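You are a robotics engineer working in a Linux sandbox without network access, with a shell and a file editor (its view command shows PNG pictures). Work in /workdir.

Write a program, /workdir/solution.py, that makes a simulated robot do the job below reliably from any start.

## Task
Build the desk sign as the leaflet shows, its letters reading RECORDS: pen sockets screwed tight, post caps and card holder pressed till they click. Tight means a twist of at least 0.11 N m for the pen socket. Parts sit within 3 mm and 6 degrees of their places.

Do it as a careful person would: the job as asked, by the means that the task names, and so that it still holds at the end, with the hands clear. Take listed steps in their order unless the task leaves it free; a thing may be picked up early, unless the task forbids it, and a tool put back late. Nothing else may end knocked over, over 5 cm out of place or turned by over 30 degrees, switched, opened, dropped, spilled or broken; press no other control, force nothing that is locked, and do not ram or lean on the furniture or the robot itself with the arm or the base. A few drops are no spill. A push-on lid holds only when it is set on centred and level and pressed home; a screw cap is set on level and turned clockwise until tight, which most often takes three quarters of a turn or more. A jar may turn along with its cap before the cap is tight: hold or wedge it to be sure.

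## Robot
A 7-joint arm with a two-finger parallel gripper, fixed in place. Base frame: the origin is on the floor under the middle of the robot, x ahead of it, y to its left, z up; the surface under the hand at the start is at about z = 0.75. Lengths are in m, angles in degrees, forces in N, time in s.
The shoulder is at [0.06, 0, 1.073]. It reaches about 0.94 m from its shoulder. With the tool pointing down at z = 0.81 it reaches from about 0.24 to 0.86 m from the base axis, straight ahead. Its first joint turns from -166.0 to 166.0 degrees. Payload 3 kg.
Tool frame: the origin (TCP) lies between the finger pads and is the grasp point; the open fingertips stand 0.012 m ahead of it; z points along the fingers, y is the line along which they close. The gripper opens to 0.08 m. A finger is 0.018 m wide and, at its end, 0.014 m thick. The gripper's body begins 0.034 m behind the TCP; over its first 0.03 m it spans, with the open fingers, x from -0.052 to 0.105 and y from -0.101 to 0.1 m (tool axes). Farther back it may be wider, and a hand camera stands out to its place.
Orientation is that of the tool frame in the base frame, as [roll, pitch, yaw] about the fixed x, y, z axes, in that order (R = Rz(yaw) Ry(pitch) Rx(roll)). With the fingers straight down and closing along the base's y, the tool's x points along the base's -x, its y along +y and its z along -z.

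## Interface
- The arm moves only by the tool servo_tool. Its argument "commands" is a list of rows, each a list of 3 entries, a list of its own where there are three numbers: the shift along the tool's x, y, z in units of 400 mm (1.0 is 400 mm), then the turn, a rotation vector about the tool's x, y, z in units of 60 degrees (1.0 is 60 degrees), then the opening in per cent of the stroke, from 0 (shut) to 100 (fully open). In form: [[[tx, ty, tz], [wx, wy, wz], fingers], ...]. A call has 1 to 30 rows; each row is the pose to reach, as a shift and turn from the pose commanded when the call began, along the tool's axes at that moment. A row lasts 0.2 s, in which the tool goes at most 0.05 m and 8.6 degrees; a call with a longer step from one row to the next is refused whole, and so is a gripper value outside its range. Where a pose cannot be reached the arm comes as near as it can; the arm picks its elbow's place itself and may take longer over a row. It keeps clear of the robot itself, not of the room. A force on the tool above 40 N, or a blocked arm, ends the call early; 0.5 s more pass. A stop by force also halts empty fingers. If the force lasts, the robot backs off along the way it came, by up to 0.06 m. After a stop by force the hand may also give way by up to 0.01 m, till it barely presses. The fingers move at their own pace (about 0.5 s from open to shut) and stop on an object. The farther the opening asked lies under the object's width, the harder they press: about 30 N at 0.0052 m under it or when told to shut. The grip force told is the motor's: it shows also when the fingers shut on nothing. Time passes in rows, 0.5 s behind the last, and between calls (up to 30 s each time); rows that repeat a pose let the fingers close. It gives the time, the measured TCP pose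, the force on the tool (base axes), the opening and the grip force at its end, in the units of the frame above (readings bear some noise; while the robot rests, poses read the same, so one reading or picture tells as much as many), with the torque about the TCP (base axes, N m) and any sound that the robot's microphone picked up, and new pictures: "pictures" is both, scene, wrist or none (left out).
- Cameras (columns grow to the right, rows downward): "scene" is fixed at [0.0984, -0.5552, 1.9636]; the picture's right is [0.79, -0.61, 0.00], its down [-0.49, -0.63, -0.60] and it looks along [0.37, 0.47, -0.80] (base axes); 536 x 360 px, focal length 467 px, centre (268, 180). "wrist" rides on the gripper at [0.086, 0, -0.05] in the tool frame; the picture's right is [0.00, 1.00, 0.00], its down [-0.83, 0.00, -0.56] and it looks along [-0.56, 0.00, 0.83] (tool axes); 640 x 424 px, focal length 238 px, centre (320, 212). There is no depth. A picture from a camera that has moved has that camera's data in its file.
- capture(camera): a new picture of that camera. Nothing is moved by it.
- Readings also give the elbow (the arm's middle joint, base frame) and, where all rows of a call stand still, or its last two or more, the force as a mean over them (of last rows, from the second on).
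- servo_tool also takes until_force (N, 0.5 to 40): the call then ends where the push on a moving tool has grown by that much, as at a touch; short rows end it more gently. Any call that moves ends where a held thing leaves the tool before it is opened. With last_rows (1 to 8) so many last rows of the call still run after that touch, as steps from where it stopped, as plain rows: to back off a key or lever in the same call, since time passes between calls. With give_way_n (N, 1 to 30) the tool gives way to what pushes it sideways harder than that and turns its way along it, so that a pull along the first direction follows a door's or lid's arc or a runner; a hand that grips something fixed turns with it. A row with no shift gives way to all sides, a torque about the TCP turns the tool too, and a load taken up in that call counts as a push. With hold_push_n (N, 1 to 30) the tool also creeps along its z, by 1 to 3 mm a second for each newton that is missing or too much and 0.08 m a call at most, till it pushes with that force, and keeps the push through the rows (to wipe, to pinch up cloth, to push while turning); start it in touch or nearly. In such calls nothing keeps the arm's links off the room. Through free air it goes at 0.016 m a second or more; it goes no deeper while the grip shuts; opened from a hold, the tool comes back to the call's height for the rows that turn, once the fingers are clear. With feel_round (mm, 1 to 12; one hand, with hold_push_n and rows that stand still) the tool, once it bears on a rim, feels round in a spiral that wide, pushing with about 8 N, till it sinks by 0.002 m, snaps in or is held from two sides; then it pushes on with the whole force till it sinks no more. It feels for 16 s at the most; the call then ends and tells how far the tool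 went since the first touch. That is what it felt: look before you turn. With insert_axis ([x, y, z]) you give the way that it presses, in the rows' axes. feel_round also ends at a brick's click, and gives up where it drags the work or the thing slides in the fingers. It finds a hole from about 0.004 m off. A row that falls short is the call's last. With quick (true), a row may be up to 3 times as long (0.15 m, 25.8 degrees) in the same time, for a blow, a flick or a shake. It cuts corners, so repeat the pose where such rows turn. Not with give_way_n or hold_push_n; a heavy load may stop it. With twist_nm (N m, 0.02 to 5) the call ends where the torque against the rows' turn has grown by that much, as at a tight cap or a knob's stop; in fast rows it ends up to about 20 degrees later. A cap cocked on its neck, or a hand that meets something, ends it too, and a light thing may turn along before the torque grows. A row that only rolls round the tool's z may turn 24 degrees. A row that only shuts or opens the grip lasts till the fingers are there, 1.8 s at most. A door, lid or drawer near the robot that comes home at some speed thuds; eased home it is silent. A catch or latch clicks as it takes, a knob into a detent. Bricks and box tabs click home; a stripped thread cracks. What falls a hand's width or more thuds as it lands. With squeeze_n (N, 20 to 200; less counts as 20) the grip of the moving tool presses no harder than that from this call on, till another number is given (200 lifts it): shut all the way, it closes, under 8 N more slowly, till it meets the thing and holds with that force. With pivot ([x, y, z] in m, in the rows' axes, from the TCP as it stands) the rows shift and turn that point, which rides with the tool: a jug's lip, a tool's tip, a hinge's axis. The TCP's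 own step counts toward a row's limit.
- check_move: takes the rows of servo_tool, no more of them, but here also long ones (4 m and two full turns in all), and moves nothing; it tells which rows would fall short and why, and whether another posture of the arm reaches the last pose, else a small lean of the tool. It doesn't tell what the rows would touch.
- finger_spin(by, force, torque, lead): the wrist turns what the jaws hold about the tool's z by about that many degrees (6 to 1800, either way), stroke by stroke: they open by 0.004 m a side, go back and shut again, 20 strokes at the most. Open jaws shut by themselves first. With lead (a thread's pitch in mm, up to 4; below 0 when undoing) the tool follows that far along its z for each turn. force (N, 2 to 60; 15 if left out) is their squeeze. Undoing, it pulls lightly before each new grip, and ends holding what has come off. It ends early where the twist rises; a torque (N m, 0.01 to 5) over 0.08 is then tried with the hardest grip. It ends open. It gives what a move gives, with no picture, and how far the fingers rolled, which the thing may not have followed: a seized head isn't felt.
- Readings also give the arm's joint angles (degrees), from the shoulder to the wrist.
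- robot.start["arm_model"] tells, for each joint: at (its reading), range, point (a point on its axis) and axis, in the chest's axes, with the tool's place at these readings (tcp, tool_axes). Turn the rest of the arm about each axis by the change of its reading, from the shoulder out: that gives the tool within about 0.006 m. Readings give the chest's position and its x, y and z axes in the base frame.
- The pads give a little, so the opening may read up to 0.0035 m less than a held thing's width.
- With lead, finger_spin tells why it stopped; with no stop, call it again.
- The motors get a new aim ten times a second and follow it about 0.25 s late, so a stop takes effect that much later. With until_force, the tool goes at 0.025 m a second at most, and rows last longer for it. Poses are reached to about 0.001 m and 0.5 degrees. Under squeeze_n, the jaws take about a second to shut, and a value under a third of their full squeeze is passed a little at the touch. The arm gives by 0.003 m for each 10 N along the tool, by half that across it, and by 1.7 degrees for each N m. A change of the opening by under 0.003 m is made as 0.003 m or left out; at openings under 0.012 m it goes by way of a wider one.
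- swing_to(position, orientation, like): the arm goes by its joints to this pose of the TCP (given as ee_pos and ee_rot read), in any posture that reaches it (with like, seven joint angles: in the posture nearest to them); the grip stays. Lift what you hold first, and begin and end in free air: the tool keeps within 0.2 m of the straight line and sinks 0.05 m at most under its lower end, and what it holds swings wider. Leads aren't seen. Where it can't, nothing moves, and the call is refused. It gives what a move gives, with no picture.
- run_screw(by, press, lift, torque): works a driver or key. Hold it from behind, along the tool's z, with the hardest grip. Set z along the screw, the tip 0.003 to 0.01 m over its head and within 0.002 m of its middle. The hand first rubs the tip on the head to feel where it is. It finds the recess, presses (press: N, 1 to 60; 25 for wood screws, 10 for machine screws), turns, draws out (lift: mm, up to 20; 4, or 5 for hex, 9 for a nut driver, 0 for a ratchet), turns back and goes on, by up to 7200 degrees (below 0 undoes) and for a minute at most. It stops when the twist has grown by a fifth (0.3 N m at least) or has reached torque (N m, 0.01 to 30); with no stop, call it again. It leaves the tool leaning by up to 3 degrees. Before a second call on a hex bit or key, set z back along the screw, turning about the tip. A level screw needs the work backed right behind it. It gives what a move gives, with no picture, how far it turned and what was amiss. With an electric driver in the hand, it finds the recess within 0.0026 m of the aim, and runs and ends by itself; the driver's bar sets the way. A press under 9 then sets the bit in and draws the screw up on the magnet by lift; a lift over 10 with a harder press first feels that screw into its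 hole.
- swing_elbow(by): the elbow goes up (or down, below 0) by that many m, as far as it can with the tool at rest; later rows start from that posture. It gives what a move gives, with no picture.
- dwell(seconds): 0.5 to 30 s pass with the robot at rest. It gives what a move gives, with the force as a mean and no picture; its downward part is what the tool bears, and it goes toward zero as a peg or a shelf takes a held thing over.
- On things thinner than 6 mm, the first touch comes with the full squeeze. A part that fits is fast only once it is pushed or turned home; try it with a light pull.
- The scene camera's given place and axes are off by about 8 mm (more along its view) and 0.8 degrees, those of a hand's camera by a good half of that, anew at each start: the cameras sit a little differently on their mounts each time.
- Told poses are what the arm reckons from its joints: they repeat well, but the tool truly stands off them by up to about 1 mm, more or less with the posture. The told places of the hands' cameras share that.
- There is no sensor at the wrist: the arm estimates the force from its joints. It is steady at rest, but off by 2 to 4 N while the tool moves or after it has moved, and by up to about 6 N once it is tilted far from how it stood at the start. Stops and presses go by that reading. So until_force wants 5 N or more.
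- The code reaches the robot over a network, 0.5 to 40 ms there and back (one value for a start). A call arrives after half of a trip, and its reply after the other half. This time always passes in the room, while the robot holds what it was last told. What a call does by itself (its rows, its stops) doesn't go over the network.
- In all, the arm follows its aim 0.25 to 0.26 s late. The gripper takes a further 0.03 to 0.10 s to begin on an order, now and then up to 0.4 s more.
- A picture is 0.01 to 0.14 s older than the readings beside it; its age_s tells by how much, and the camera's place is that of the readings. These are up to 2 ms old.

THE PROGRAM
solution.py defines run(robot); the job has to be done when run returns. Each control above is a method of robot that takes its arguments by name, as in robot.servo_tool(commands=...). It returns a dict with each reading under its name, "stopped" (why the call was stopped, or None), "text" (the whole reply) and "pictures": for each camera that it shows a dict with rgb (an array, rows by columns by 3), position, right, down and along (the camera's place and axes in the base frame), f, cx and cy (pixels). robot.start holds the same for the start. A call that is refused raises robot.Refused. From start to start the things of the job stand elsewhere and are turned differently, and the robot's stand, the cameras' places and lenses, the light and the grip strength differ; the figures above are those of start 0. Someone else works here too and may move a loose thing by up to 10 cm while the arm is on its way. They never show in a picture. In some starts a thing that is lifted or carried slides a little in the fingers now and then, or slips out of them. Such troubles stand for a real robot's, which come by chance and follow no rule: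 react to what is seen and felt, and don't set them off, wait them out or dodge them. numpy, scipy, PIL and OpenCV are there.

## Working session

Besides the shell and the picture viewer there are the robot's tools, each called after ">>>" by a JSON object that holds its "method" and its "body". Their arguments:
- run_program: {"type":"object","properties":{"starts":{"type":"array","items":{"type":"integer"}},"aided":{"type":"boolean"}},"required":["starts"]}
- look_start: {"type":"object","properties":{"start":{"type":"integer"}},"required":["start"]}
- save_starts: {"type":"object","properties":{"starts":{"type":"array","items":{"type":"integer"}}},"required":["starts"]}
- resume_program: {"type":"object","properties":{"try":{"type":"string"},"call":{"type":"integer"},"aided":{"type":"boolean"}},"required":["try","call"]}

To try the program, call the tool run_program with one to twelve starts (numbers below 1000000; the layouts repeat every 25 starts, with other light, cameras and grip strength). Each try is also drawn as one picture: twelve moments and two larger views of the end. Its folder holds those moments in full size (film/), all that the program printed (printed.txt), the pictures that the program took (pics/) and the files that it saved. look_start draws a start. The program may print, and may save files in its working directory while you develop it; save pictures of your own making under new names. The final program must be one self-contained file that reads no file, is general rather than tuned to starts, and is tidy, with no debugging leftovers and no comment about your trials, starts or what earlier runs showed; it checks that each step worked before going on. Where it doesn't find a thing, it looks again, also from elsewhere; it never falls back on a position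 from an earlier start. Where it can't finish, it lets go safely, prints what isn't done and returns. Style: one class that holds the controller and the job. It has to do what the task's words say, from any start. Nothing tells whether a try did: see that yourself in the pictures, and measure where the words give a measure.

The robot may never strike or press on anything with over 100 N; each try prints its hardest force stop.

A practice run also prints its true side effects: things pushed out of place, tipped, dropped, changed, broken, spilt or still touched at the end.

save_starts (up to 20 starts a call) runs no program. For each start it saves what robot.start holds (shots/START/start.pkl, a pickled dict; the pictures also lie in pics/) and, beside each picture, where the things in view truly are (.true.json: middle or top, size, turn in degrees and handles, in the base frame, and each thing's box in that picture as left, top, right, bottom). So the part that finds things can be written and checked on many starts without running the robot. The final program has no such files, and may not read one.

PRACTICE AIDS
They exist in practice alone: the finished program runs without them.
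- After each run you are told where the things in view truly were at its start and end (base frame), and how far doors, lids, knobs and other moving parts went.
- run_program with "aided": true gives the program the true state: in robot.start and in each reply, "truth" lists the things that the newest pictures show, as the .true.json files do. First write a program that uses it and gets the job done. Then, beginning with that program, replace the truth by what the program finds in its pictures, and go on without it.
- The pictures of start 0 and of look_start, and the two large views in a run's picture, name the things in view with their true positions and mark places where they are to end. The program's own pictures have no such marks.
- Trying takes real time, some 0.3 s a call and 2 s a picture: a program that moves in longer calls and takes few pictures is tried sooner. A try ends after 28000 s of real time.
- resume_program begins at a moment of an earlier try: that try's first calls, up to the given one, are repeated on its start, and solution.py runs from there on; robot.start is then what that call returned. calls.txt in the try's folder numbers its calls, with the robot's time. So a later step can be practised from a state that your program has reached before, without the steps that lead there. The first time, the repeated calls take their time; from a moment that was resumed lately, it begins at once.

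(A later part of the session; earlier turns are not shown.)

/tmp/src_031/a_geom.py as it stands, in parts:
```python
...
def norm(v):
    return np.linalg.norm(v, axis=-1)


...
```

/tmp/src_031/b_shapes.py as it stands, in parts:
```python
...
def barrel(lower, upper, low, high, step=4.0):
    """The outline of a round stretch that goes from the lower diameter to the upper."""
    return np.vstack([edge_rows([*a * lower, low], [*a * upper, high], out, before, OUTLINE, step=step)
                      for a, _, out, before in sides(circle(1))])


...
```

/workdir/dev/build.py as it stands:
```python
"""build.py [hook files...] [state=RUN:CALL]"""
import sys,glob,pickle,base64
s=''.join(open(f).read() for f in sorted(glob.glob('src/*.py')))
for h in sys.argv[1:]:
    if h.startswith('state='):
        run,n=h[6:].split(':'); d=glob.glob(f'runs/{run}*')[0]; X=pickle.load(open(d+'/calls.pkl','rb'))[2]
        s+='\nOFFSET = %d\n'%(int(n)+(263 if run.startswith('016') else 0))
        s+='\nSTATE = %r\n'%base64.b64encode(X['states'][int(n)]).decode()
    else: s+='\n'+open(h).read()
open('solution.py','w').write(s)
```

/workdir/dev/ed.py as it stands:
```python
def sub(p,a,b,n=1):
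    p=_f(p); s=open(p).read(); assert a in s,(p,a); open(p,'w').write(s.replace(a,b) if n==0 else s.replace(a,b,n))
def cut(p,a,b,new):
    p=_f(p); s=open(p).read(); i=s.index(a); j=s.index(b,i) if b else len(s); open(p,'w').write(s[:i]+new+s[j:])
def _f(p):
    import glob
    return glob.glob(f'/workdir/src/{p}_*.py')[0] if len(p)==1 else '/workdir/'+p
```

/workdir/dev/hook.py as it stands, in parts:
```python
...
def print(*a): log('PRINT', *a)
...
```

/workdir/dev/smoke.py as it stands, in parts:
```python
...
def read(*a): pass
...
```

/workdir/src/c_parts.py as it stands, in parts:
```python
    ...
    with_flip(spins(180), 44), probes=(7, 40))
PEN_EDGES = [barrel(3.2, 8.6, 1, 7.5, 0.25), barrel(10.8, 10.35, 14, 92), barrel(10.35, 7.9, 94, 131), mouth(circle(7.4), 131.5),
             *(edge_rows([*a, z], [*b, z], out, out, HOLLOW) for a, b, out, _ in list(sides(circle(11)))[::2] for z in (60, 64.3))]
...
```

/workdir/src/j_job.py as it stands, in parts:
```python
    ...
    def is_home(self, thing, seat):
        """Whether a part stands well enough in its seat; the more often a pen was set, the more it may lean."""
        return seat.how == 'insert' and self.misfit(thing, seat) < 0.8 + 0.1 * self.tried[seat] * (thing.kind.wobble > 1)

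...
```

View /workdir/v/a.png

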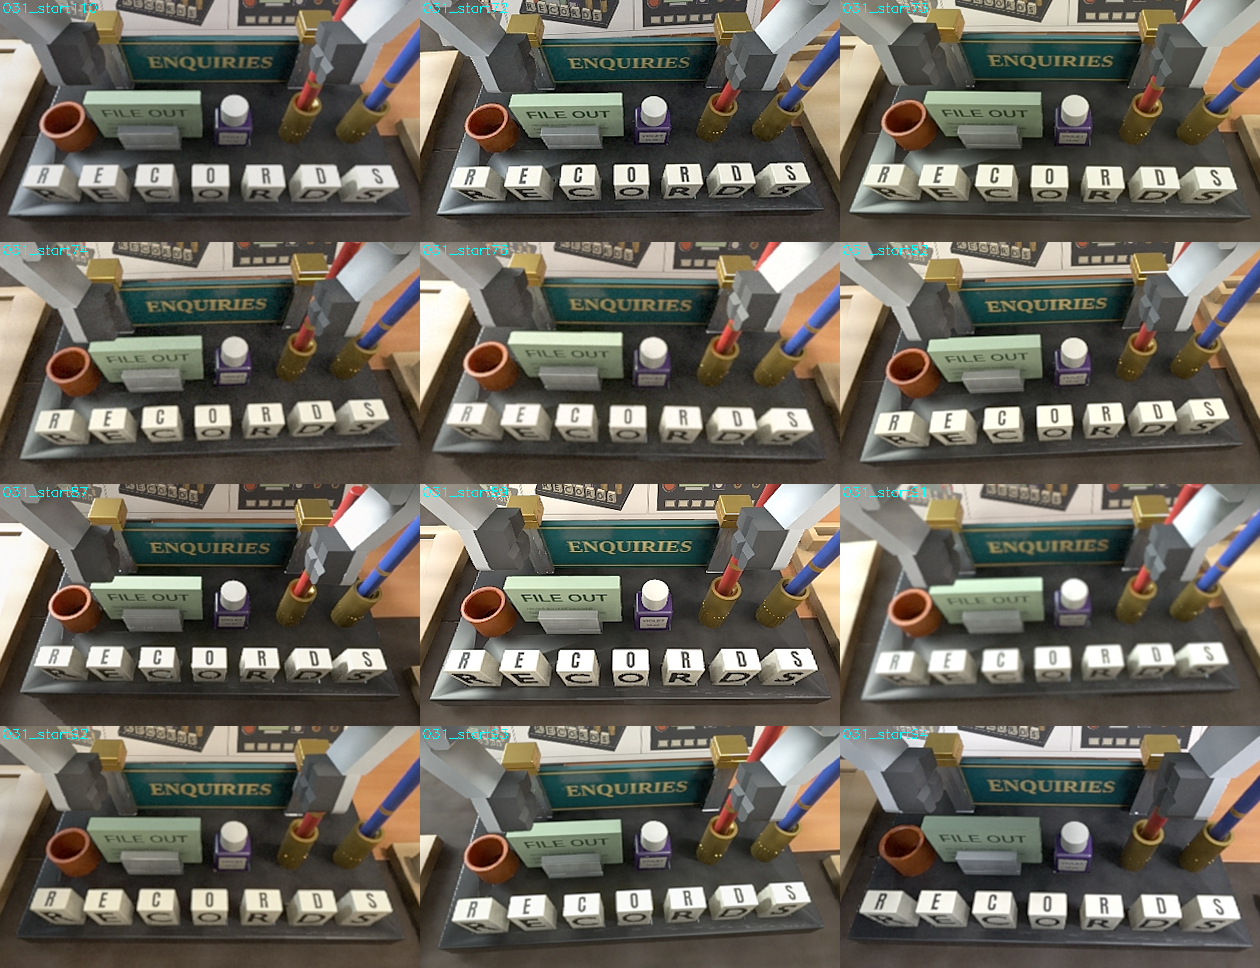

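```bash
cd /workdir && ls runs/031_start82 runs/031_start82/film; ls runs/031_start82/pics | tail -5; tail -c 600 runs/031_start82/calls.txt
```

```text
runs/031_start82:
calls.pkl
calls.txt
film
film.png
log.txt
pics
printed.txt
solution.py

runs/031_start82/film:
00_0s.png
01_28s.png
02_59s.png
03_111s.png
04_138s.png
05_173s.png
06_320s.png
07_397s.png
08_576s.png
09_719s.png
10_938s.png
11_1137s.png
618_wrist.png
620_wrist.json
620_wrist.png
622_wrist.json
622_wrist.png
 1098.4 s servo_tool
553 1099.5 s servo_tool
554 1100.4 s servo_tool
555 1102.3 s servo_tool
556 1107.4 s servo_tool
557 1109.7 s servo_tool
558 1111.7 s servo_tool
559 1112.5 s servo_tool
560 1112.5 s capture
561 1113.7 s servo_tool
562 1114.6 s servo_tool
563 1120.9 s servo_tool
564 1122.0 s servo_tool
565 1123.9 s servo_tool
566 1123.9 s capture
567 1124.1 s capture
568 1127.9 s servo_tool
569 1127.9 s capture
570 1130.0 s servo_tool
571 1131.0 s servo_tool
572 1131.0 s capture
573 1132.5 s servo_tool
574 1132.5 s capture
575 1134.3 s servo_tool
576 1134.3 s capture
577 1137.1 s servo_tool
```

```bash
cd /workdir && cat > dev/ends.py <<'E'
"""ends.py FILE: lines 'start: x y x y ...' (mm; plinth, 7 letters, 2 posts, plate, red, blue, pot, pack, inkpot)"""
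import sys,numpy as np
N=dict(plate=(0,58),red=(76,-6),blue=(130,-6),pot=(-126,-6),pack=(-51,-6),ink=(20,-6)); ALL=[]
for l in open(sys.argv[1]):
    s,v=l.split(':'); P=np.array(v.split(),float).reshape(-1,2); c=P[0]; let=P[1:8]
    fwd=P[10]-let.mean(0); y=fwd/np.linalg.norm(fwd); x=np.array([y[1],-y[0]])
    order=np.argsort(let@x); po=np.argsort(P[8:10]@x)
    A=np.vstack([[0,0],[0,0],[(40*k,-60) for k in range(-3,4)],[(-89.5,58),(89.5,58)],N['pot'],N['ink']]); Bp=np.vstack([c,c,let[order],P[8:10][po],P[13],P[15]])
    a,b=A-A.mean(0),Bp-Bp.mean(0); t=np.arctan2((a[:,0]*b[:,1]-a[:,1]*b[:,0]).sum(),(a*b).sum()); R=np.array([[np.cos(t),-np.sin(t)],[np.sin(t),np.cos(t)]])
    loc=lambda p:(p-Bp.mean(0))@R+A.mean(0)
    rest=np.linalg.norm(loc(Bp)-A,axis=1).max(); e={k:loc(P[10+i])-v for i,(k,v) in enumerate(N.items())}; ALL.append(list(e.values()))
    print(s,'others<=%.1f'%rest,' '.join('%s %.1f(%.1f,%.1f)'%(k,np.linalg.norm(d),*d) for k,d in e.items() if k in('plate','red','blue','pack')))
print('mean',dict(zip(N,np.mean(ALL,0).round(1).tolist())),'sd',dict(zip(N,np.std(ALL,0).round(1).tolist())))
E
cat > v/e31.txt <<'E'
72: 588 2 526 -34 533 86 531 45 528 5 535 126 523 -74 521 -114 640 -92 651 88 646 -2 578 -76 573 -125 590 129 585 53 581 -18
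73: 346 -476 276 -461 362 -377 333 -405 304 -433 390 -349 248 -489 219 -517 323 -580 451 -454 387 -517 288 -524 247 -563 432 -384 379 -435 328 -486
74: 455 -442 498 -315 470 -343 442 -371 413 -399 384 -428 357 -455 328 -484 432 -546 560 -419 497 -482 397 -491 357 -529 541 -349 487 -401 437 -452
76: 584 10 523 -30 524 90 524 50 524 10 525 130 523 -70 523 -110 641 -81 642 99 642 10 579 -67 578 -122 578 136 579 60 578 -10
82: 582 7 522 127 522 87 522 47 522 7 523 -33 523 -73 523 -113 640 -82 640 97 640 8 576 -68 577 -121 576 133 577 60 576 -12
87: 684 -40 624 -79 625 41 624 1 624 -39 625 80 623 -120 623 -160 742 50 741 -131 741 -40 675 -116 677 -169 679 86 679 11 678 -60
89: 634 10 575 130 575 90 574 50 575 10 574 -30 574 -71 574 -111 691 -80 692 99 692 9 630 -67 627 -123 629 136 629 62 628 -11
91: 593 -43 530 -78 540 42 536 2 533 -38 543 82 527 -118 523 -158 658 42 643 -137 651 -48 581 -118 576 -172 597 82 591 9 585 -63
92: 632 57 572 17 572 137 572 98 572 58 573 177 572 -23 572 -63 690 -32 690 147 690 57 625 -20 627 -72 625 183 626 110 627 38
93: 635 -41 575 79 575 39 574 -2 575 -41 575 -81 575 -121 575 -161 692 -131 693 49 693 -42 629 -117 629 -171 628 85 629 11 629 -61
94: 633 -91 572 -130 573 -11 573 -51 573 -90 572 29 573 -171 573 -211 690 -181 691 -1 691 -92 626 -169 627 -220 627 35 627 -39 626 -111
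110: 634 -141 574 -181 575 -61 575 -101 575 -142 575 -21 574 -221 574 -262 692 -51 692 -231 692 -142 629 -215 629 -268 628 -15 628 -90 628 -161
E
python dev/ends.py v/e31.txt
```

```text
72 others<=1.1 plate 0.4(0.4,0.1) red 2.6(2.4,0.8) blue 2.6(-2.3,-1.1) pack 0.3(0.3,-0.1)
73 others<=0.7 plate 0.3(-0.2,-0.3) red 0.8(-0.6,-0.6) blue 2.4(2.0,-1.4) pack 1.0(-0.9,-0.4)
74 others<=1.0 plate 1.3(-1.3,-0.1) red 0.2(0.0,-0.2) blue 1.8(1.2,-1.4) pack 0.7(-0.3,-0.7)
76 others<=0.8 plate 0.7(-0.7,0.3) red 1.9(0.7,1.8) blue 2.1(1.7,1.1) pack 1.2(0.7,1.0)
82 others<=0.8 plate 0.6(-0.5,-0.3) red 0.9(-0.8,-0.5) blue 1.8(-1.8,0.3) pack 2.0(-1.8,0.9)
87 others<=1.2 plate 1.0(-0.4,-0.9) red 2.3(0.1,-2.3) blue 0.9(-0.9,0.1) pack 0.6(0.1,0.6)
89 others<=0.9 plate 0.4(0.3,-0.2) red 2.2(0.6,2.1) blue 2.7(2.6,-0.6) pack 1.5(-1.4,0.6)
91 others<=1.0 plate 0.4(0.2,0.3) red 0.5(-0.3,0.3) blue 0.2(-0.1,-0.2) pack 0.7(-0.7,-0.1)
92 others<=1.1 plate 0.4(0.4,-0.1) red 1.7(1.3,-1.1) blue 1.1(-0.7,0.8) pack 1.7(-1.7,-0.0)
93 others<=1.2 plate 1.0(1.0,0.2) red 0.2(-0.1,0.2) blue 0.1(-0.1,0.1) pack 1.1(-1.1,0.3)
94 others<=1.0 plate 1.1(1.0,0.3) red 2.2(2.1,-0.6) blue 1.0(-0.9,0.5) pack 0.9(-0.9,0.2)
110 others<=1.1 plate 0.8(0.7,-0.3) red 2.3(-2.2,0.8) blue 3.3(-3.2,0.9) pack 0.4(-0.2,-0.4)
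mean {'plate': [0.1, -0.1], 'red': [0.3, 0.1], 'blue': [-0.2, -0.1], 'pot': [0.0, -0.1], 'pack': [-0.6, 0.2], 'ink': [0.0, 0.1]} sd {'plate': [0.7, 0.3], 'red': [1.2, 1.2], 'blue': [1.7, 0.8], 'pot': [0.5, 0.4], 'pack': [0.8, 0.5], 'ink': [0.4, 0.4]}
```

```bash
cd /workdir && grep -B32 -A6 "does not go in" runs/031_start73/log.txt | cut -c1-190; grep -B7 -A8 "has moved" runs/031_start110/log.txt | cut -c1-170;  grep -B5 -A10 "no room" runs/031_start92/log.txt | cut -c1-170; grep -B6 -A6 "met something" runs/031_start89/log.txt | cut -c1-170
```

```text
   follow #247 plinth 0.74 [-0.2 0.2 -0.0 | 0.0 -0.0 0.0]
   refit #247 post 0.80 (-88.4 56.9 8.0 | 0.0 -0.0 -0.4) [0.1 -0.1 -0.0 | 0.0 0.0 -0.2] [ 8.9 -0. ]
   misfit 0.06
STEP #247 3 post  
  TAKE #247 post   (-420.5 62.5 8.0 | 0.0 0.0 -0.8) tool (-420.5 62.5 69.0 | -180.0 0.0 -0.8) open 24 cost 0.1 home cpu 63
   refit #250 post 0.74 (-419.7 61.6 8.0 | 0.0 0.0 1.7) [0.8 -1.0 -0.0 | 0.0 0.0 2.5] [4.1 0. ]
     #252 servo_ until_for=9 z 69.7 F [-0.8, 0.8, 0.6] gap 32.0  
   refit #253 post 0.85 (-420.8 61.7 8.0 | 0.0 0.0 1.7) [-1.1 0.1 0.0 | 0.0 0.0 -0.0] [5.7 0. ]
  OVER #256
     #260 servo_ until_for=9 z 97.5 F [-0.6, 0.7, 0.8] gap 18.0  
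   hold #261 0.77 [-0.5 0.3 -1.8 | 0.0 0.3 0.0]
   follow #261 plinth 0.58 [0.2 0.0 -0.0 | 0.0 0.0 -0.2]
   seat [0.7 -0.1 0.0 | 0.0 -0.0 -0.0]
     #264 servo_ until_for=7 z 79.8 F [-0.1, -0.7, 2.2] gap 18.0 row 9: touch 
     #265 servo_ hold_push=10 feel_roun=2.5 z 79.6 F [1.0, -3.6, 2.8] gap 18.0  {'the tool went since the first touch': [0.0003, -0.0025, -0.0001]}
     #266 servo_ until_for=7 z 79.8 F [-0.4, -2.4, 1.1] gap 18.0 row 4: touch 
  OVER #267
     #268 servo_ until_for=9 z 96.4 F [0.0, -0.5, 0.4] gap 18.0  
   hold #269 0.81 [-0.1 0.1 -0.5 | -0.1 0.7 -0.0]
   follow #269 plinth 0.58 [-0.1 -0.6 0.0 | -0.0 -0.0 0.0]
   seat [0.5 0.4 0.0 | 0.0 -0.0 0.0]
     #272 servo_ until_for=7 z 79.4 F [-1.1, -0.5, 2.1] gap 18.0 row 8: touch 
     #273 servo_ hold_push=10 feel_roun=4 z 79.4 F [-0.4, 0.0, 0.8] gap 18.0 row 3: it sank and bears again, or is held from two sides {'the tool went since the first touch': [-0.0017, 0.001
     #274 servo_ until_for=7 z 79.4 F [-0.5, 0.2, 1.4] gap 18.0 row 4: touch 
  OVER #275
     #276 servo_ until_for=9 z 95.4 F [-0.8, 0.7, -0.8] gap 18.0  
   hold #277 0.81 [-0.2 -0.0 -0.6 | -0.2 0.5 -0.0]
   follow #277 plinth 0.56 [0.1 0.5 -0.0 | 0.0 0.0 -0.2]
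   seat [1.3 0.3 0.0 | 0.0 -0.0 -0.0]
     #280 servo_ until_for=7 z 79.3 F [-0.4, 1.7, 1.9] gap 18.0 row 8: touch 
     #281 servo_ hold_push=10 feel_roun=5 z 78.9 F [-0.9, 0.5, 8.4] gap 18.0  {'the tool went since the first touch': [-0.003, -0.0002, -0.0004]}
     #282 servo_ until_for=7 z 78.9 F [-0.2, 1.0, 2.2] gap 18.0 row 3: touch 
PRINT the post does not go in
     #287 servo_ until_for=9 z 71.5 F [-0.4, 0.3, 0.7] gap 18.0  
   hold #288 0.69 [0.0 -0.1 0.2 | 0.4 0.8 -0.0]
     #289 servo_ until_for=9 z 70.8 F [-1.2, 0.5, 0.5] gap 18.0 row 3: touch 
     #290 servo_ until_for=6 z 70.9 F [0.3, -0.1, 0.3] gap 18.0 row 6: touch 
   refit #293 post 0.82 (-402.6 -181.3 0.0 | -0.0 0.0 -149.9) [-2.3 -1.7 -0.0 | 0.0 -0.0 0.0] [5.2 0. ]
STEP #293 3 post  
   inserted #562 [0.3 -0.3 0.7 | -0.2 0.1 -0.1]
   follow #565 plinth 0.56 [-0.1 0.3 0.0 | -0.0 -0.0 -0.0]
   refit #565 letter 0.84 (121.2 -60.2 14.0 | -0.0 0.0 0.4) [0.5 -0.2 0.0 | -0.0 0.0 0.4] [9.3 5.3]
   misfit 0.19
STEP #565 18 red pen  
  TAKE #565 red pen None (426.2 -16.1 18.0 | 1.5 -1.5 -0.3) tool (423.5 -18.8 121.9 | 180.0 2.1 -135.3) open 16 cost 0.7 home cpu 68
   refit #568 red pen 0.65 (428.6 -18.5 18.0 | -5.8 -1.7 -0.1) [2.1 5.9 -0.3 | -7.3 -0.2 -0.0] [0. 0.]
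PRINT the red pen has moved
STEP #570 18 red pen  
  TAKE #570 red pen None (428.6 -18.5 18.0 | -5.8 -1.7 -0.1) tool (422.8 -9.6 121.1 | -173.9 13.5 -148.7) open 16 cost 1.6 home cpu 69
   refit #572 red pen 0.65 (433.1 -16.6 18.0 | -4.5 -4.3 0.1) [1.5 0.4 -0.0 | 1.3 -2.6 0.3] [0. 0.]
     #574 servo_ until_for=9 z 120.4 F [1.5, 0.1, -1.4] gap 24.4  
   refit #575 red pen 0.77 (431.3 -17.3 18.0 | -3.9 -4.7 0.2) [-2.2 -1.3 0.0 | 0.5 -0.4 0.1] [0. 0.]
  OVER #579
     #582 servo_ until_for=9 z 190.4 F [1.2, 0.1, -0.7] gap 9.7  
   hold #583 0.72 [-0.8 -0.2 1.8 | 0.4 3.0 -0.1]
   inserted #439 [-0.8 0.6 -0.3 | 0.3 -0.0 -0.1]
   follow #442 plinth 0.58 [-0.1 0.1 0.0 | -0.0 -0.0 -0.1]
   refit #442 card pack 0.92 (-50.1 -8.7 28.0 | -0.0 0.0 0.0) [-0.9 0.4 -0.0 | -0.0 -0.0 -0.1] [0.3 0. ]
   misfit 0.31
STEP #442 11 letter R
PRINT there is no room to take the letter
STEP #444 11 letter R
  TAKE #444 letter R (-332.2 154.0 -0.0 | -0.0 0.0 -177.2) tool (-330.9 153.7 34.5 | -175.3 15.6 -3.2) open 25 cost 9.7 rough cpu 70
   refit #448 letter 0.91 (-331.9 153.3 -0.0 | -0.0 0.0 -176.5) [0.3 -0.6 0.0 | -0.0 0.0 0.7] [5.  1.7]
     #450 servo_ until_for=9 z 35.1 F [-0.1, 0.6, 1.4] gap 29.1  
   refit #451 letter 0.75 (-331.7 153.2 -0.0 | -0.0 0.0 -177.5) [0.2 -0.1 0.0 | 0.0 0.0 -1.1] [5.  1.7]
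     #458 servo_ until_for=9 z 48.4 F [0.9, 1.1, 1.6] gap 16.0  
   hold #459 0.86 [-0.1 0.4 -1.1 | -0.3 1.0 0.1]
     #460 servo_ until_for=9 z 39.3 F [1.2, 0.7, 1.3] gap 16.0  
     #461 servo_ until_for=6 z 32.9 F [-1.5, 1.3, 0.7] gap 16.0 row 13: touch 
   refit #464 letter 0.88 (-360.0 -219.8 0.0 | 0.0 0.0 -135.2) [0.4 -0.1 0.0 | -0.0 0.0 -0.6] [6.2 1.8]
   refit #118 pen socket 0.71 (258.5 42.8 24.9 | 90.0 0.0 -120.1) [1.5 0.5 -0.0 | -0.0 -0.0 -0.1] [ 0.6 -0.5]
  TAKE #118 pen socket   (258.5 42.8 24.9 | 90.0 0.0 -120.1) tool (236.1 52.2 36.5 | -180.0 15.0 -120.1) open 54 cost 15.2 aside cpu 38
   refit #121 pen socket 0.85 (257.7 43.9 24.9 | 90.0 0.0 -122.1) [-0.4 1.7 -0.0 | 0.0 -0.0 -2.0] [ 0.6 -0.5]
     #123 servo_ until_for=9 z 42.3 F [-0.2, -2.5, 3.6] gap 54.0 row 5: touch 
     #124 servo_ until_for=6 z 42.1 F [-0.1, -2.7, 1.4] gap 54.0 row 2: touch 
  FORGET #125 pen socket (257.7 43.9 24.9 | 90.0 0.0 -122.1)
PRINT the fingers met something at the pen socket
STEP #127 1 pen socket  
   follow #134 plinth 0.61 [0.2 0.1 0.0 | 0.0 0.0 0.0]
   follow #134 tray 0.00 [0.0 0.0 0.0 | 0.0 0.0 0.0]
   follow #134 tray 0.70 [0.1 -0.1 -0.0 | -0.0 -0.0 -0.0]
  FOUND #134 pen socket 0.82 (257.9 43.5 24.9 | 90.0 0.0 -120.3)
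  SEEK #134 pen socket 1 -> 0
```

```bash
cd /workdir && python - <<'E'
exec(open('dev/ed.py').read())
sub('c','barrel(3.2, 8.6, 1, 7.5, 0.25)','barrel(2.5, 7.9, 1, 7.5, 0.25)')
sub('j',"< 0.8 + 0.1 * self.tried[seat] * (thing.kind.wobble > 1)","< 0.7 + 0.06 * self.tried[seat] * (thing.kind.wobble > 1)")
E
export OMP_NUM_THREADS=1; python dev/smoke.py 3; python dev/build.py dev/hook.py && rm -rf /tmp/src_032 && cp -r src /tmp/src_032
```

```text
3 26 takes 0 slides, 708 s moving, cpu 31: the sign is built
```

>>> {"method": "run_program", "body": {"starts": [75,77,78,79,80,81,83,84,86,88,90,112]}}

```text
start 75: the program ran to its end; ended at 1420 s after 699 calls; force stops 0; side effects: none; picture: runs/032_start75/film.png
truly, at the start (base frame, m): sign plinth middle [0.635, 0.06, 0.766], turned -90.0 degrees; letter block middle [0.565, 0.415, 0.78], turned -90.0 degrees; letter block middle [0.786, 0.411, 0.772], turned 80.0 degrees; letter block middle [0.565, 0.295, 0.78], turned -90.0 degrees; letter block middle [0.565, 0.475, 0.78], turned -90.0 degrees; letter block middle [0.63, 0.325, 0.78], turned -90.0 degrees; letter block middle [0.63, 0.445, 0.78], turned -90.0 degrees; letter block middle [0.416, 0.268, 0.772], turned -98.0 degrees; grooved post middle [0.698, 0.48, 0.802], turned -90.0 degrees; grooved post middle [0.698, 0.425, 0.802], turned -90.0 degrees; name plate middle [0.75, 0.385, 0.788], turned -90.0 degrees; red desk pen middle [0.734, -0.363, 0.834], turned -90.0 degrees; blue desk pen middle [0.735, -0.303, 0.834], turned -90.0 degrees; clip pot middle [0.642, -0.209, 0.781], turned -18.0 degrees; card pack middle [0.735, -0.2, 0.794], turned -90.0 degrees; violet inkpot middle [0.604, -0.275, 0.791], turned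 -15.0 degrees
truly, at the end (base frame, m): sign plinth middle [0.635, 0.057, 0.766], turned -90.0 degrees; letter block middle [0.397, 0.415, 0.78], turned -90.0 degrees; letter block middle [0.575, 0.137, 0.786], turned -90.0 degrees; letter block middle [0.455, 0.058, 0.758], turned 55.0 degrees; letter block middle [0.398, 0.475, 0.78], turned -90.0 degrees; letter block middle [0.575, 0.177, 0.786], turned -90.0 degrees; letter block middle [0.462, 0.445, 0.78], turned -90.0 degrees; letter block middle [0.456, 0.181, 0.772], turned -105.0 degrees; grooved post middle [0.692, -0.033, 0.802], turned 90.0 degrees; grooved post middle [0.693, 0.147, 0.802], turned -90.0 degrees; name plate middle [0.692, 0.058, 0.804], turned -90.0 degrees; red desk pen middle [0.62, -0.365, 0.834], turned -90.0 degrees; blue desk pen middle [0.62, -0.305, 0.834], turned -90.0 degrees; clip pot middle [0.63, 0.183, 0.783], turned 161.0 degrees; card pack middle [0.629, 0.109, 0.804], turned -90.0 degrees; violet inkpot middle [0.629, 0.037, 0.793], turned -91.0 degrees
the letter cannot be seated as it is held; the letter cannot be put down so; the letter cannot be seated as it is held; the letter cannot be put down so; not done: letter C, letter O, letter R, letter D, letter S, red pen, blue pen; calls 699 cpu 122

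start 77: the program ran to its end; ended at 1261 s after 674 calls; force stops 0; side effects: none; picture: runs/032_start77/film.png
truly, at the start (base frame, m): sign plinth middle [0.644, -0.147, 0.766], turned -90.0 degrees; letter block middle [0.565, 0.215, 0.78], turned -90.0 degrees; letter block middle [0.63, 0.185, 0.78], turned -90.0 degrees; letter block middle [0.565, 0.095, 0.78], turned -90.0 degrees; letter block middle [0.565, 0.275, 0.78], turned -90.0 degrees; letter block middle [0.63, 0.125, 0.78], turned -90.0 degrees; letter block middle [0.63, 0.245, 0.78], turned -90.0 degrees; letter block middle [0.493, 0.136, 0.772], turned 44.0 degrees; grooved post middle [0.698, 0.28, 0.802], turned -90.0 degrees; grooved post middle [0.698, 0.225, 0.802], turned -90.0 degrees; name plate middle [0.75, 0.185, 0.788], turned -90.0 degrees; red desk pen middle [0.725, -0.561, 0.834], turned -87.0 degrees; blue desk pen middle [0.723, -0.501, 0.834], turned -87.0 degrees; clip pot middle [0.589, -0.552, 0.781], turned -159.0 degrees; card pack middle [0.717, -0.398, 0.794], turned -87.0 degrees; violet inkpot middle [0.551, -0.433, 0.791], turned 130.0 degrees
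truly, at the end (base frame, m): sign plinth middle [0.643, -0.149, 0.766], turned -90.0 degrees; letter block middle [0.584, -0.189, 0.786], turned -90.0 degrees; letter block middle [0.584, -0.069, 0.786], turned -90.0 degrees; letter block middle [0.584, -0.109, 0.786], turned -90.0 degrees; letter block middle [0.584, -0.149, 0.786], turned -90.0 degrees; letter block middle [0.583, -0.029, 0.786], turned -90.0 degrees; letter block middle [0.584, -0.229, 0.786], turned -90.0 degrees; letter block middle [0.583, -0.27, 0.786], turned -90.0 degrees; grooved post middle [0.701, -0.239, 0.802], turned 90.0 degrees; grooved post middle [0.701, -0.059, 0.802], turned -90.0 degrees; name plate middle [0.701, -0.149, 0.804], turned -90.0 degrees; red desk pen middle [0.639, -0.223, 0.854], turned 165.0 degrees; blue desk pen middle [0.638, -0.279, 0.854], turned 76.0 degrees; clip pot middle [0.638, -0.023, 0.783], turned -84.0 degrees; card pack middle [0.638, -0.098, 0.804], turned -90.0 degrees; violet inkpot middle [0.637, -0.17, 0.793], turned 90.0 degrees
the pen socket is not where it was; the pen socket slipped out; the red pen has moved; the sign is built; calls 674 cpu 83

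start 78: the program ran to its end; ended at 1439 s after 748 calls; force stops 0; side effects: none; picture: runs/032_start78/film.png
truly, at the start (base frame, m): sign plinth middle [0.585, -0.04, 0.766], turned -90.0 degrees; letter block middle [0.515, 0.315, 0.78], turned -90.0 degrees; letter block middle [0.58, 0.285, 0.78], turned -90.0 degrees; letter block middle [0.515, 0.195, 0.78], turned -90.0 degrees; letter block middle [0.515, 0.375, 0.78], turned -90.0 degrees; letter block middle [0.58, 0.225, 0.78], turned -90.0 degrees; letter block middle [0.743, 0.242, 0.772], turned 99.0 degrees; letter block middle [0.414, 0.253, 0.772], turned -158.0 degrees; grooved post middle [0.648, 0.38, 0.802], turned -90.0 degrees; grooved post middle [0.648, 0.325, 0.802], turned -90.0 degrees; name plate middle [0.7, 0.285, 0.788], turned -90.0 degrees; red desk pen middle [0.684, -0.463, 0.834], turned -90.0 degrees; blue desk pen middle [0.685, -0.403, 0.834], turned -90.0 degrees; clip pot middle [0.525, -0.46, 0.781], turned -90.0 degrees; card pack middle [0.685, -0.3, 0.794], turned -90.0 degrees; violet inkpot middle [0.499, -0.389, 0.791], turned -161.0 degrees
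truly, at the end (base frame, m): sign plinth middle [0.584, -0.042, 0.766], turned -90.0 degrees; letter block middle [0.523, -0.082, 0.786], turned -90.0 degrees; letter block middle [0.525, 0.038, 0.786], turned -90.0 degrees; letter block middle [0.524, -0.002, 0.786], turned -90.0 degrees; letter block middle [0.524, -0.042, 0.786], turned -90.0 degrees; letter block middle [0.525, 0.078, 0.786], turned -90.0 degrees; letter block middle [0.523, -0.122, 0.786], turned -90.0 degrees; letter block middle [0.523, -0.162, 0.786], turned -90.0 degrees; grooved post middle [0.642, 0.047, 0.802], turned -90.0 degrees; grooved post middle [0.641, -0.132, 0.802], turned 90.0 degrees; name plate middle [0.642, -0.043, 0.804], turned -90.0 degrees; red desk pen middle [0.577, -0.118, 0.854], turned 105.0 degrees; blue desk pen middle [0.576, -0.174, 0.854], turned 74.0 degrees; clip pot middle [0.578, 0.084, 0.783], turned 90.0 degrees; card pack middle [0.579, 0.01, 0.804], turned -90.0 degrees; violet inkpot middle [0.578, -0.063, 0.793], turned -90.0 degrees
the name plate slipped out; no name plate is to be seen; the post cap slipped out; the sign is built; calls 748 cpu 85

start 79: the program ran to its end; ended at 1343 s after 676 calls; force stops 0; side effects: none; picture: runs/032_start79/film.png
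truly, at the start (base frame, m): sign plinth middle [0.585, 0.01, 0.766], turned -90.0 degrees; letter block middle [0.733, 0.29, 0.772], turned -140.0 degrees; letter block middle [0.581, 0.339, 0.78], turned -102.0 degrees; letter block middle [0.498, 0.265, 0.78], turned -102.0 degrees; letter block middle [0.536, 0.441, 0.78], turned -102.0 degrees; letter block middle [0.568, 0.28, 0.78], turned -102.0 degrees; letter block middle [0.593, 0.398, 0.78], turned -102.0 degrees; letter block middle [0.511, 0.323, 0.78], turned -102.0 degrees; grooved post middle [0.667, 0.418, 0.802], turned -102.0 degrees; grooved post middle [0.655, 0.364, 0.802], turned -102.0 degrees; name plate middle [0.698, 0.314, 0.788], turned -102.0 degrees; red desk pen middle [0.679, -0.409, 0.834], turned -92.0 degrees; blue desk pen middle [0.682, -0.349, 0.834], turned -92.0 degrees; clip pot middle [0.587, -0.401, 0.781], turned -67.0 degrees; card pack middle [0.686, -0.247, 0.794], turned -92.0 degrees; violet inkpot middle [0.489, -0.342, 0.791], turned 118.0 degrees
truly, at the end (base frame, m): sign plinth middle [0.583, 0.009, 0.766], turned -90.0 degrees; letter block middle [0.523, -0.031, 0.786], turned -90.0 degrees; letter block middle [0.524, 0.09, 0.786], turned -90.0 degrees; letter block middle [0.524, 0.05, 0.786], turned -90.0 degrees; letter block middle [0.524, 0.01, 0.786], turned -90.0 degrees; letter block middle [0.524, 0.13, 0.786], turned -89.0 degrees; letter block middle [0.523, -0.071, 0.786], turned -90.0 degrees; letter block middle [0.522, -0.111, 0.786], turned -90.0 degrees; grooved post middle [0.642, 0.099, 0.802], turned -90.0 degrees; grooved post middle [0.64, -0.081, 0.802], turned 90.0 degrees; name plate middle [0.641, 0.008, 0.804], turned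 -90.0 degrees; red desk pen middle [0.578, -0.068, 0.854], turned 45.0 degrees; blue desk pen middle [0.576, -0.12, 0.854], turned 59.0 degrees; clip pot middle [0.578, 0.135, 0.783], turned -98.0 degrees; card pack middle [0.578, 0.061, 0.804], turned -90.0 degrees; violet inkpot middle [0.577, -0.011, 0.793], turned 90.0 degrees
the pen socket is not where it was; the sign is built; calls 676 cpu 95

start 80: the program ran to its end; ended at 1303 s after 672 calls; force stops 0; side effects: none; picture: runs/032_start80/film.png
truly, at the start (base frame, m): sign plinth middle [0.685, -0.04, 0.766], turned -90.0 degrees; letter block middle [0.615, 0.315, 0.78], turned -90.0 degrees; letter block middle [0.835, 0.281, 0.772], turned -91.0 degrees; letter block middle [0.615, 0.195, 0.78], turned -90.0 degrees; letter block middle [0.615, 0.375, 0.78], turned -90.0 degrees; letter block middle [0.68, 0.225, 0.78], turned -90.0 degrees; letter block middle [0.68, 0.345, 0.78], turned -90.0 degrees; letter block middle [0.508, 0.185, 0.772], turned -53.0 degrees; grooved post middle [0.748, 0.38, 0.802], turned -90.0 degrees; grooved post middle [0.748, 0.325, 0.802], turned -90.0 degrees; name plate middle [0.8, 0.285, 0.788], turned -90.0 degrees; red desk pen middle [0.784, -0.463, 0.834], turned -90.0 degrees; blue desk pen middle [0.785, -0.403, 0.834], turned -90.0 degrees; clip pot middle [0.625, -0.46, 0.781], turned -90.0 degrees; card pack middle [0.785, -0.3, 0.794], turned -90.0 degrees; violet inkpot middle [0.589, -0.411, 0.791], turned 73.0 degrees
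truly, at the end (base frame, m): sign plinth middle [0.682, -0.043, 0.766], turned -91.0 degrees; letter block middle [0.624, 0.078, 0.786], turned -91.0 degrees; letter block middle [0.623, 0.038, 0.786], turned -90.0 degrees; letter block middle [0.623, -0.002, 0.786], turned -90.0 degrees; letter block middle [0.622, -0.042, 0.786], turned -91.0 degrees; letter block middle [0.622, -0.082, 0.786], turned -91.0 degrees; letter block middle [0.621, -0.122, 0.786], turned -91.0 degrees; letter block middle [0.621, -0.162, 0.786], turned -91.0 degrees; grooved post middle [0.741, 0.046, 0.802], turned -91.0 degrees; grooved post middle [0.739, -0.133, 0.802], turned 89.0 degrees; name plate middle [0.74, -0.044, 0.804], turned -91.0 degrees; red desk pen middle [0.675, -0.118, 0.854], turned -136.0 degrees; blue desk pen middle [0.672, -0.174, 0.854], turned 73.0 degrees; clip pot middle [0.678, 0.083, 0.783], turned -90.0 degrees; card pack middle [0.677, 0.008, 0.804], turned -91.0 degrees; violet inkpot middle [0.676, -0.063, 0.793], turned 89.0 degrees
the sign is built; calls 672 cpu 65

start 81: the program ran to its end; ended at 1230 s after 648 calls; force stops 0; side effects: none; picture: runs/032_start81/film.png
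truly, at the start (base frame, m): sign plinth middle [0.585, 0.06, 0.766], turned -90.0 degrees; letter block middle [0.515, 0.415, 0.78], turned -90.0 degrees; letter block middle [0.747, 0.391, 0.772], turned 88.0 degrees; letter block middle [0.515, 0.295, 0.78], turned -90.0 degrees; letter block middle [0.515, 0.475, 0.78], turned -90.0 degrees; letter block middle [0.749, 0.471, 0.772], turned 163.0 degrees; letter block middle [0.734, 0.324, 0.772], turned 178.0 degrees; letter block middle [0.357, 0.296, 0.772], turned 155.0 degrees; grooved post middle [0.648, 0.48, 0.802], turned -90.0 degrees; grooved post middle [0.648, 0.425, 0.802], turned -90.0 degrees; name plate middle [0.7, 0.385, 0.788], turned -90.0 degrees; red desk pen middle [0.665, -0.368, 0.834], turned -91.0 degrees; blue desk pen middle [0.667, -0.308, 0.834], turned -91.0 degrees; clip pot middle [0.576, -0.232, 0.781], turned -146.0 degrees; card pack middle [0.669, -0.205, 0.794], turned -91.0 degrees; violet inkpot middle [0.52, -0.117, 0.783], turned 65.0 degrees
truly, at the end (base frame, m): sign plinth middle [0.584, 0.059, 0.766], turned -90.0 degrees; letter block middle [0.524, 0.019, 0.786], turned -90.0 degrees; letter block middle [0.525, 0.138, 0.786], turned -90.0 degrees; letter block middle [0.524, 0.099, 0.786], turned -89.0 degrees; letter block middle [0.524, 0.059, 0.786], turned -90.0 degrees; letter block middle [0.525, 0.179, 0.786], turned -90.0 degrees; letter block middle [0.524, -0.022, 0.786], turned -90.0 degrees; letter block middle [0.524, -0.061, 0.786], turned -90.0 degrees; grooved post middle [0.642, 0.149, 0.802], turned -90.0 degrees; grooved post middle [0.642, -0.031, 0.802], turned 90.0 degrees; name plate middle [0.642, 0.06, 0.804], turned -90.0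 degrees; red desk pen middle [0.578, -0.017, 0.854], turned 45.0 degrees; blue desk pen middle [0.579, -0.073, 0.854], turned 90.0 degrees; clip pot middle [0.579, 0.185, 0.783], turned -56.0 degrees; card pack middle [0.579, 0.111, 0.804], turned -90.0 degrees; violet inkpot middle [0.578, 0.039, 0.793], turned 89.0 degrees
the sign is built; calls 648 cpu 59

start 83: the program ran to its end; ended at 1238 s after 639 calls; force stops 0; side effects: none; picture: runs/032_start83/film.png
truly, at the start (base frame, m): sign plinth middle [0.583, -0.093, 0.766], turned -90.0 degrees; letter block middle [0.515, 0.265, 0.78], turned -90.0 degrees; letter block middle [0.744, 0.172, 0.772], turned 172.0 degrees; letter block middle [0.372, 0.136, 0.772], turned 109.0 degrees; letter block middle [0.515, 0.325, 0.78], turned -90.0 degrees; letter block middle [0.778, 0.261, 0.763], turned 18.0 degrees; letter block middle [0.58, 0.295, 0.78], turned -90.0 degrees; letter block middle [0.515, 0.205, 0.78], turned -90.0 degrees; grooved post middle [0.648, 0.33, 0.802], turned -90.0 degrees; grooved post middle [0.648, 0.275, 0.802], turned -90.0 degrees; name plate middle [0.7, 0.235, 0.788], turned -90.0 degrees; red desk pen middle [0.684, -0.513, 0.834], turned -90.0 degrees; blue desk pen middle [0.685, -0.453, 0.834], turned -90.0 degrees; clip pot middle [0.525, -0.51, 0.781], turned -90.0 degrees; card pack middle [0.685, -0.35, 0.794], turned -90.0 degrees; violet inkpot middle [0.487, -0.288, 0.791], turned 94.0 degrees
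truly, at the end (base frame, m): sign plinth middle [0.582, -0.094, 0.766], turned -90.0 degrees; letter block middle [0.523, 0.026, 0.786], turned -90.0 degrees; letter block middle [0.522, -0.014, 0.786], turned -89.0 degrees; letter block middle [0.523, -0.054, 0.786], turned -90.0 degrees; letter block middle [0.522, -0.094, 0.786], turned -90.0 degrees; letter block middle [0.522, -0.134, 0.786], turned -91.0 degrees; letter block middle [0.522, -0.174, 0.786], turned -90.0 degrees; letter block middle [0.522, -0.214, 0.786], turned -90.0 degrees; grooved post middle [0.64, -0.004, 0.802], turned -90.0 degrees; grooved post middle [0.64, -0.184, 0.802], turned 90.0 degrees; name plate middle [0.64, -0.094, 0.804], turned -90.0 degrees; red desk pen middle [0.577, -0.17, 0.854], turned -120.0 degrees; blue desk pen middle [0.576, -0.224, 0.854], turned 75.0 degrees; clip pot middle [0.577, 0.031, 0.783], turned 165.0 degrees; card pack middle [0.576, -0.043, 0.804], turned -90.0 degrees; violet inkpot middle [0.576, -0.114, 0.793], turned 89.0 degrees
the sign is built; calls 639 cpu 57

start 84: the program ran to its end; ended at 1404 s after 737 calls; force stops 0; side effects: none; picture: runs/032_start84/film.png
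truly, at the start (base frame, m): sign plinth middle [0.585, 0.01, 0.766], turned -90.0 degrees; letter block middle [0.515, 0.365, 0.78], turned -90.0 degrees; letter block middle [0.58, 0.335, 0.78], turned -90.0 degrees; letter block middle [0.515, 0.245, 0.78], turned -90.0 degrees; letter block middle [0.515, 0.425, 0.78], turned -90.0 degrees; letter block middle [0.764, 0.254, 0.758], turned 75.0 degrees; letter block middle [0.58, 0.395, 0.78], turned -90.0 degrees; letter block middle [0.441, 0.307, 0.772], turned 62.0 degrees; grooved post middle [0.648, 0.43, 0.802], turned -90.0 degrees; grooved post middle [0.648, 0.375, 0.802], turned -90.0 degrees; name plate middle [0.7, 0.335, 0.788], turned -90.0 degrees; red desk pen middle [0.684, -0.413, 0.834], turned -90.0 degrees; blue desk pen middle [0.685, -0.353, 0.834], turned -90.0 degrees; clip pot middle [0.544, -0.385, 0.781], turned 47.0 degrees; card pack middle [0.685, -0.25, 0.794], turned -90.0 degrees; violet inkpot middle [0.595, -0.202, 0.791], turned -92.0 degrees
truly, at the end (base frame, m): sign plinth middle [0.584, 0.008, 0.766], turned -90.0 degrees; letter block middle [0.525, 0.128, 0.786], turned -90.0 degrees; letter block middle [0.525, 0.088, 0.786], turned -90.0 degrees; letter block middle [0.524, 0.049, 0.786], turned -90.0 degrees; letter block middle [0.524, 0.009, 0.786], turned -90.0 degrees; letter block middle [0.524, -0.032, 0.786], turned -90.0 degrees; letter block middle [0.524, -0.072, 0.786], turned -90.0 degrees; letter block middle [0.524, -0.112, 0.786], turned -90.0 degrees; grooved post middle [0.642, 0.097, 0.802], turned -90.0 degrees; grooved post middle [0.641, -0.082, 0.802], turned 90.0 degrees; name plate middle [0.642, 0.008, 0.804], turned -90.0 degrees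; red desk pen middle [0.577, -0.066, 0.854], turned -135.0 degrees; blue desk pen middle [0.577, -0.12, 0.854], turned 75.0 degrees; clip pot middle [0.578, 0.134, 0.783], turned -134.0 degrees; card pack middle [0.578, 0.059, 0.804], turned -90.0 degrees; violet inkpot middle [0.578, -0.012, 0.793], turned -90.0 degrees
no letter reads R; no letter reads R; no letter reads R; the letter cannot be put down so; the sign is built; calls 737 cpu 104

start 86: the program ran to its end; ended at 1250 s after 618 calls; force stops 0; side effects: none; picture: runs/032_start86/film.png
truly, at the start (base frame, m): sign plinth middle [0.585, 0.01, 0.766], turned -90.0 degrees; letter block middle [0.515, 0.365, 0.78], turned -90.0 degrees; letter block middle [0.738, 0.272, 0.772], turned -63.0 degrees; letter block middle [0.395, 0.237, 0.772], turned 99.0 degrees; letter block middle [0.746, 0.372, 0.772], turned -2.0 degrees; letter block middle [0.58, 0.275, 0.78], turned -90.0 degrees; letter block middle [0.58, 0.395, 0.78], turned -90.0 degrees; letter block middle [0.439, 0.298, 0.772], turned -119.0 degrees; grooved post middle [0.648, 0.43, 0.802], turned -90.0 degrees; grooved post middle [0.648, 0.375, 0.802], turned -90.0 degrees; name plate middle [0.7, 0.335, 0.788], turned -90.0 degrees; red desk pen middle [0.684, -0.413, 0.834], turned -90.0 degrees; blue desk pen middle [0.685, -0.353, 0.834], turned -90.0 degrees; clip pot middle [0.484, -0.389, 0.781], turned 61.0 degrees; card pack middle [0.685, -0.25, 0.794], turned -90.0 degrees; violet inkpot middle [0.499, -0.305, 0.791], turned 136.0 degrees
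truly, at the end (base frame, m): sign plinth middle [0.585, 0.009, 0.766], turned -90.0 degrees; letter block middle [0.525, 0.129, 0.786], turned -90.0 degrees; letter block middle [0.525, 0.089, 0.786], turned -90.0 degrees; letter block middle [0.525, 0.048, 0.786], turned -89.0 degrees; letter block middle [0.525, 0.009, 0.786], turned -90.0 degrees; letter block middle [0.525, -0.031, 0.786], turned -90.0 degrees; letter block middle [0.525, -0.071, 0.786], turned -90.0 degrees; letter block middle [0.525, -0.112, 0.786], turned -90.0 degrees; grooved post middle [0.642, -0.081, 0.802], turned 90.0 degrees; grooved post middle [0.643, 0.098, 0.802], turned -90.0 degrees; name plate middle [0.643, 0.009, 0.804], turned -90.0 degrees; red desk pen middle [0.58, -0.069, 0.854], turned 89.0 degrees; blue desk pen middle [0.578, -0.121, 0.854], turned 76.0 degrees; clip pot middle [0.579, 0.135, 0.783], turned -148.0 degrees; card pack middle [0.579, 0.059, 0.804], turned -90.0 degrees; violet inkpot middle [0.579, -0.011, 0.793], turned 90.0 degrees
the sign is built; calls 618 cpu 60

start 88: the program ran to its end; ended at 1350 s after 686 calls; force stops 0; side effects: none; picture: runs/032_start88/film.png
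truly, at the start (base frame, m): sign plinth middle [0.635, -0.04, 0.766], turned -90.0 degrees; letter block middle [0.565, 0.315, 0.78], turned -90.0 degrees; letter block middle [0.791, 0.283, 0.772], turned 171.0 degrees; letter block middle [0.446, 0.196, 0.772], turned 68.0 degrees; letter block middle [0.565, 0.375, 0.78], turned -90.0 degrees; letter block middle [0.63, 0.225, 0.78], turned -90.0 degrees; letter block middle [0.63, 0.345, 0.78], turned -90.0 degrees; letter block middle [0.565, 0.255, 0.78], turned -90.0 degrees; grooved post middle [0.698, 0.38, 0.802], turned -90.0 degrees; grooved post middle [0.698, 0.325, 0.802], turned -90.0 degrees; name plate middle [0.75, 0.285, 0.788], turned -90.0 degrees; red desk pen middle [0.734, -0.463, 0.834], turned -90.0 degrees; blue desk pen middle [0.735, -0.403, 0.834], turned -90.0 degrees; clip pot middle [0.553, -0.353, 0.781], turned 170.0 degrees; card pack middle [0.735, -0.3, 0.794], turned -90.0 degrees; violet inkpot middle [0.499, -0.201, 0.762], turned -4.0 degrees
truly, at the end (base frame, m): sign plinth middle [0.632, -0.042, 0.766], turned -91.0 degrees; letter block middle [0.57, -0.081, 0.786], turned -91.0 degrees; letter block middle [0.573, 0.04, 0.786], turned -91.0 degrees; letter block middle [0.572, 0.0, 0.786], turned -91.0 degrees; letter block middle [0.572, -0.04, 0.786], turned -91.0 degrees; letter block middle [0.575, 0.08, 0.786], turned -91.0 degrees; letter block middle [0.571, -0.12, 0.786], turned -91.0 degrees; letter block middle [0.569, -0.161, 0.786], turned -90.0 degrees; grooved post middle [0.688, -0.133, 0.802], turned 89.0 degrees; grooved post middle [0.691, 0.047, 0.802], turned -91.0 degrees; name plate middle [0.69, -0.043, 0.804], turned -91.0 degrees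; red desk pen middle [0.624, -0.117, 0.854], turned 76.0 degrees; blue desk pen middle [0.624, -0.17, 0.854], turned 72.0 degrees; clip pot middle [0.629, 0.084, 0.783], turned -176.0 degrees; card pack middle [0.626, 0.01, 0.804], turned -91.0 degrees; violet inkpot middle [0.626, -0.062, 0.793], turned -92.0 degrees
the sign is built; calls 686 cpu 78

start 90: the program ran to its end; ended at 1620 s after 830 calls; force stops 0; side effects: none; picture: runs/032_start90/film.png
truly, at the start (base frame, m): sign plinth middle [0.641, -0.095, 0.766], turned -90.0 degrees; letter block middle [0.565, 0.265, 0.78], turned -90.0 degrees; letter block middle [0.63, 0.235, 0.78], turned -90.0 degrees; letter block middle [0.565, 0.145, 0.78], turned -90.0 degrees; letter block middle [0.565, 0.325, 0.78], turned -90.0 degrees; letter block middle [0.63, 0.175, 0.78], turned -90.0 degrees; letter block middle [0.791, 0.206, 0.772], turned 146.0 degrees; letter block middle [0.511, 0.191, 0.772], turned 7.0 degrees; grooved post middle [0.698, 0.33, 0.802], turned -90.0 degrees; grooved post middle [0.698, 0.275, 0.802], turned -90.0 degrees; name plate middle [0.75, 0.235, 0.788], turned -90.0 degrees; red desk pen middle [0.726, -0.514, 0.834], turned -88.0 degrees; blue desk pen middle [0.724, -0.454, 0.834], turned -88.0 degrees; clip pot middle [0.556, -0.487, 0.781], turned 87.0 degrees; card pack middle [0.72, -0.351, 0.794], turned -88.0 degrees; violet inkpot middle [0.571, -0.403, 0.791], turned -19.0 degrees
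truly, at the end (base frame, m): sign plinth middle [0.639, -0.096, 0.766], turned -90.0 degrees; letter block middle [0.578, -0.136, 0.786], turned -90.0 degrees; letter block middle [0.579, -0.016, 0.786], turned -89.0 degrees; letter block middle [0.578, -0.055, 0.786], turned -90.0 degrees; letter block middle [0.579, -0.096, 0.786], turned -90.0 degrees; letter block middle [0.579, 0.024, 0.786], turned -90.0 degrees; letter block middle [0.578, -0.176, 0.786], turned -90.0 degrees; letter block middle [0.578, -0.216, 0.786], turned -90.0 degrees; grooved post middle [0.696, -0.186, 0.802], turned 89.0 degrees; grooved post middle [0.697, -0.006, 0.802], turned -90.0 degrees; name plate middle [0.697, -0.095, 0.804], turned -90.0 degrees; red desk pen middle [0.632, -0.171, 0.854], turned -120.0 degrees; blue desk pen middle [0.632, -0.225, 0.854], turned 75.0 degrees; clip pot middle [0.633, 0.03, 0.783], turned -109.0 degrees; card pack middle [0.633, -0.044, 0.804], turned -90.0 degrees; violet inkpot middle [0.633, -0.116, 0.793], turned -90.0 degrees
the letter slipped out; no letter reads O; no letter reads O; no letter reads O; the sign is built; calls 830 cpu 97

start 112: the program ran to its end; ended at 1473 s after 782 calls; force stops 0; side effects: none; picture: runs/032_start112/film.png
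truly, at the start (base frame, m): sign plinth middle [0.685, -0.04, 0.766], turned -90.0 degrees; letter block middle [0.615, 0.315, 0.78], turned -90.0 degrees; letter block middle [0.68, 0.285, 0.78], turned -90.0 degrees; letter block middle [0.512, 0.195, 0.772], turned -127.0 degrees; letter block middle [0.615, 0.375, 0.78], turned -90.0 degrees; letter block middle [0.68, 0.225, 0.78], turned -90.0 degrees; letter block middle [0.68, 0.345, 0.78], turned -90.0 degrees; letter block middle [0.615, 0.255, 0.78], turned -90.0 degrees; grooved post middle [0.748, 0.38, 0.802], turned -90.0 degrees; grooved post middle [0.748, 0.325, 0.802], turned -90.0 degrees; name plate middle [0.8, 0.285, 0.788], turned -90.0 degrees; red desk pen middle [0.778, -0.455, 0.834], turned -86.0 degrees; blue desk pen middle [0.774, -0.395, 0.834], turned -86.0 degrees; clip pot middle [0.649, -0.267, 0.781], turned 25.0 degrees; card pack middle [0.767, -0.292, 0.794], turned -86.0 degrees; violet inkpot middle [0.607, -0.403, 0.791], turned -158.0 degrees
truly, at the end (base frame, m): sign plinth middle [0.684, -0.042, 0.766], turned -90.0 degrees; letter block middle [0.624, -0.082, 0.786], turned -90.0 degrees; letter block middle [0.625, 0.038, 0.786], turned -90.0 degrees; letter block middle [0.624, -0.001, 0.786], turned -90.0 degrees; letter block middle [0.624, -0.041, 0.786], turned -90.0 degrees; letter block middle [0.625, 0.079, 0.786], turned -90.0 degrees; letter block middle [0.624, -0.121, 0.786], turned -91.0 degrees; letter block middle [0.623, -0.161, 0.786], turned -89.0 degrees; grooved post middle [0.742, -0.132, 0.802], turned 90.0 degrees; grooved post middle [0.742, 0.048, 0.802], turned -90.0 degrees; name plate middle [0.742, -0.042, 0.804], turned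 -90.0 degrees; red desk pen middle [0.678, -0.116, 0.854], turned -119.0 degrees; blue desk pen middle [0.678, -0.17, 0.854], turned 74.0 degrees; clip pot middle [0.679, 0.084, 0.783], turned -171.0 degrees; card pack middle [0.678, 0.01, 0.804], turned -90.0 degrees; violet inkpot middle [0.678, -0.062, 0.793], turned -90.0 degrees
the letter is not where it was; the sign is built; calls 782 cpu 84
```

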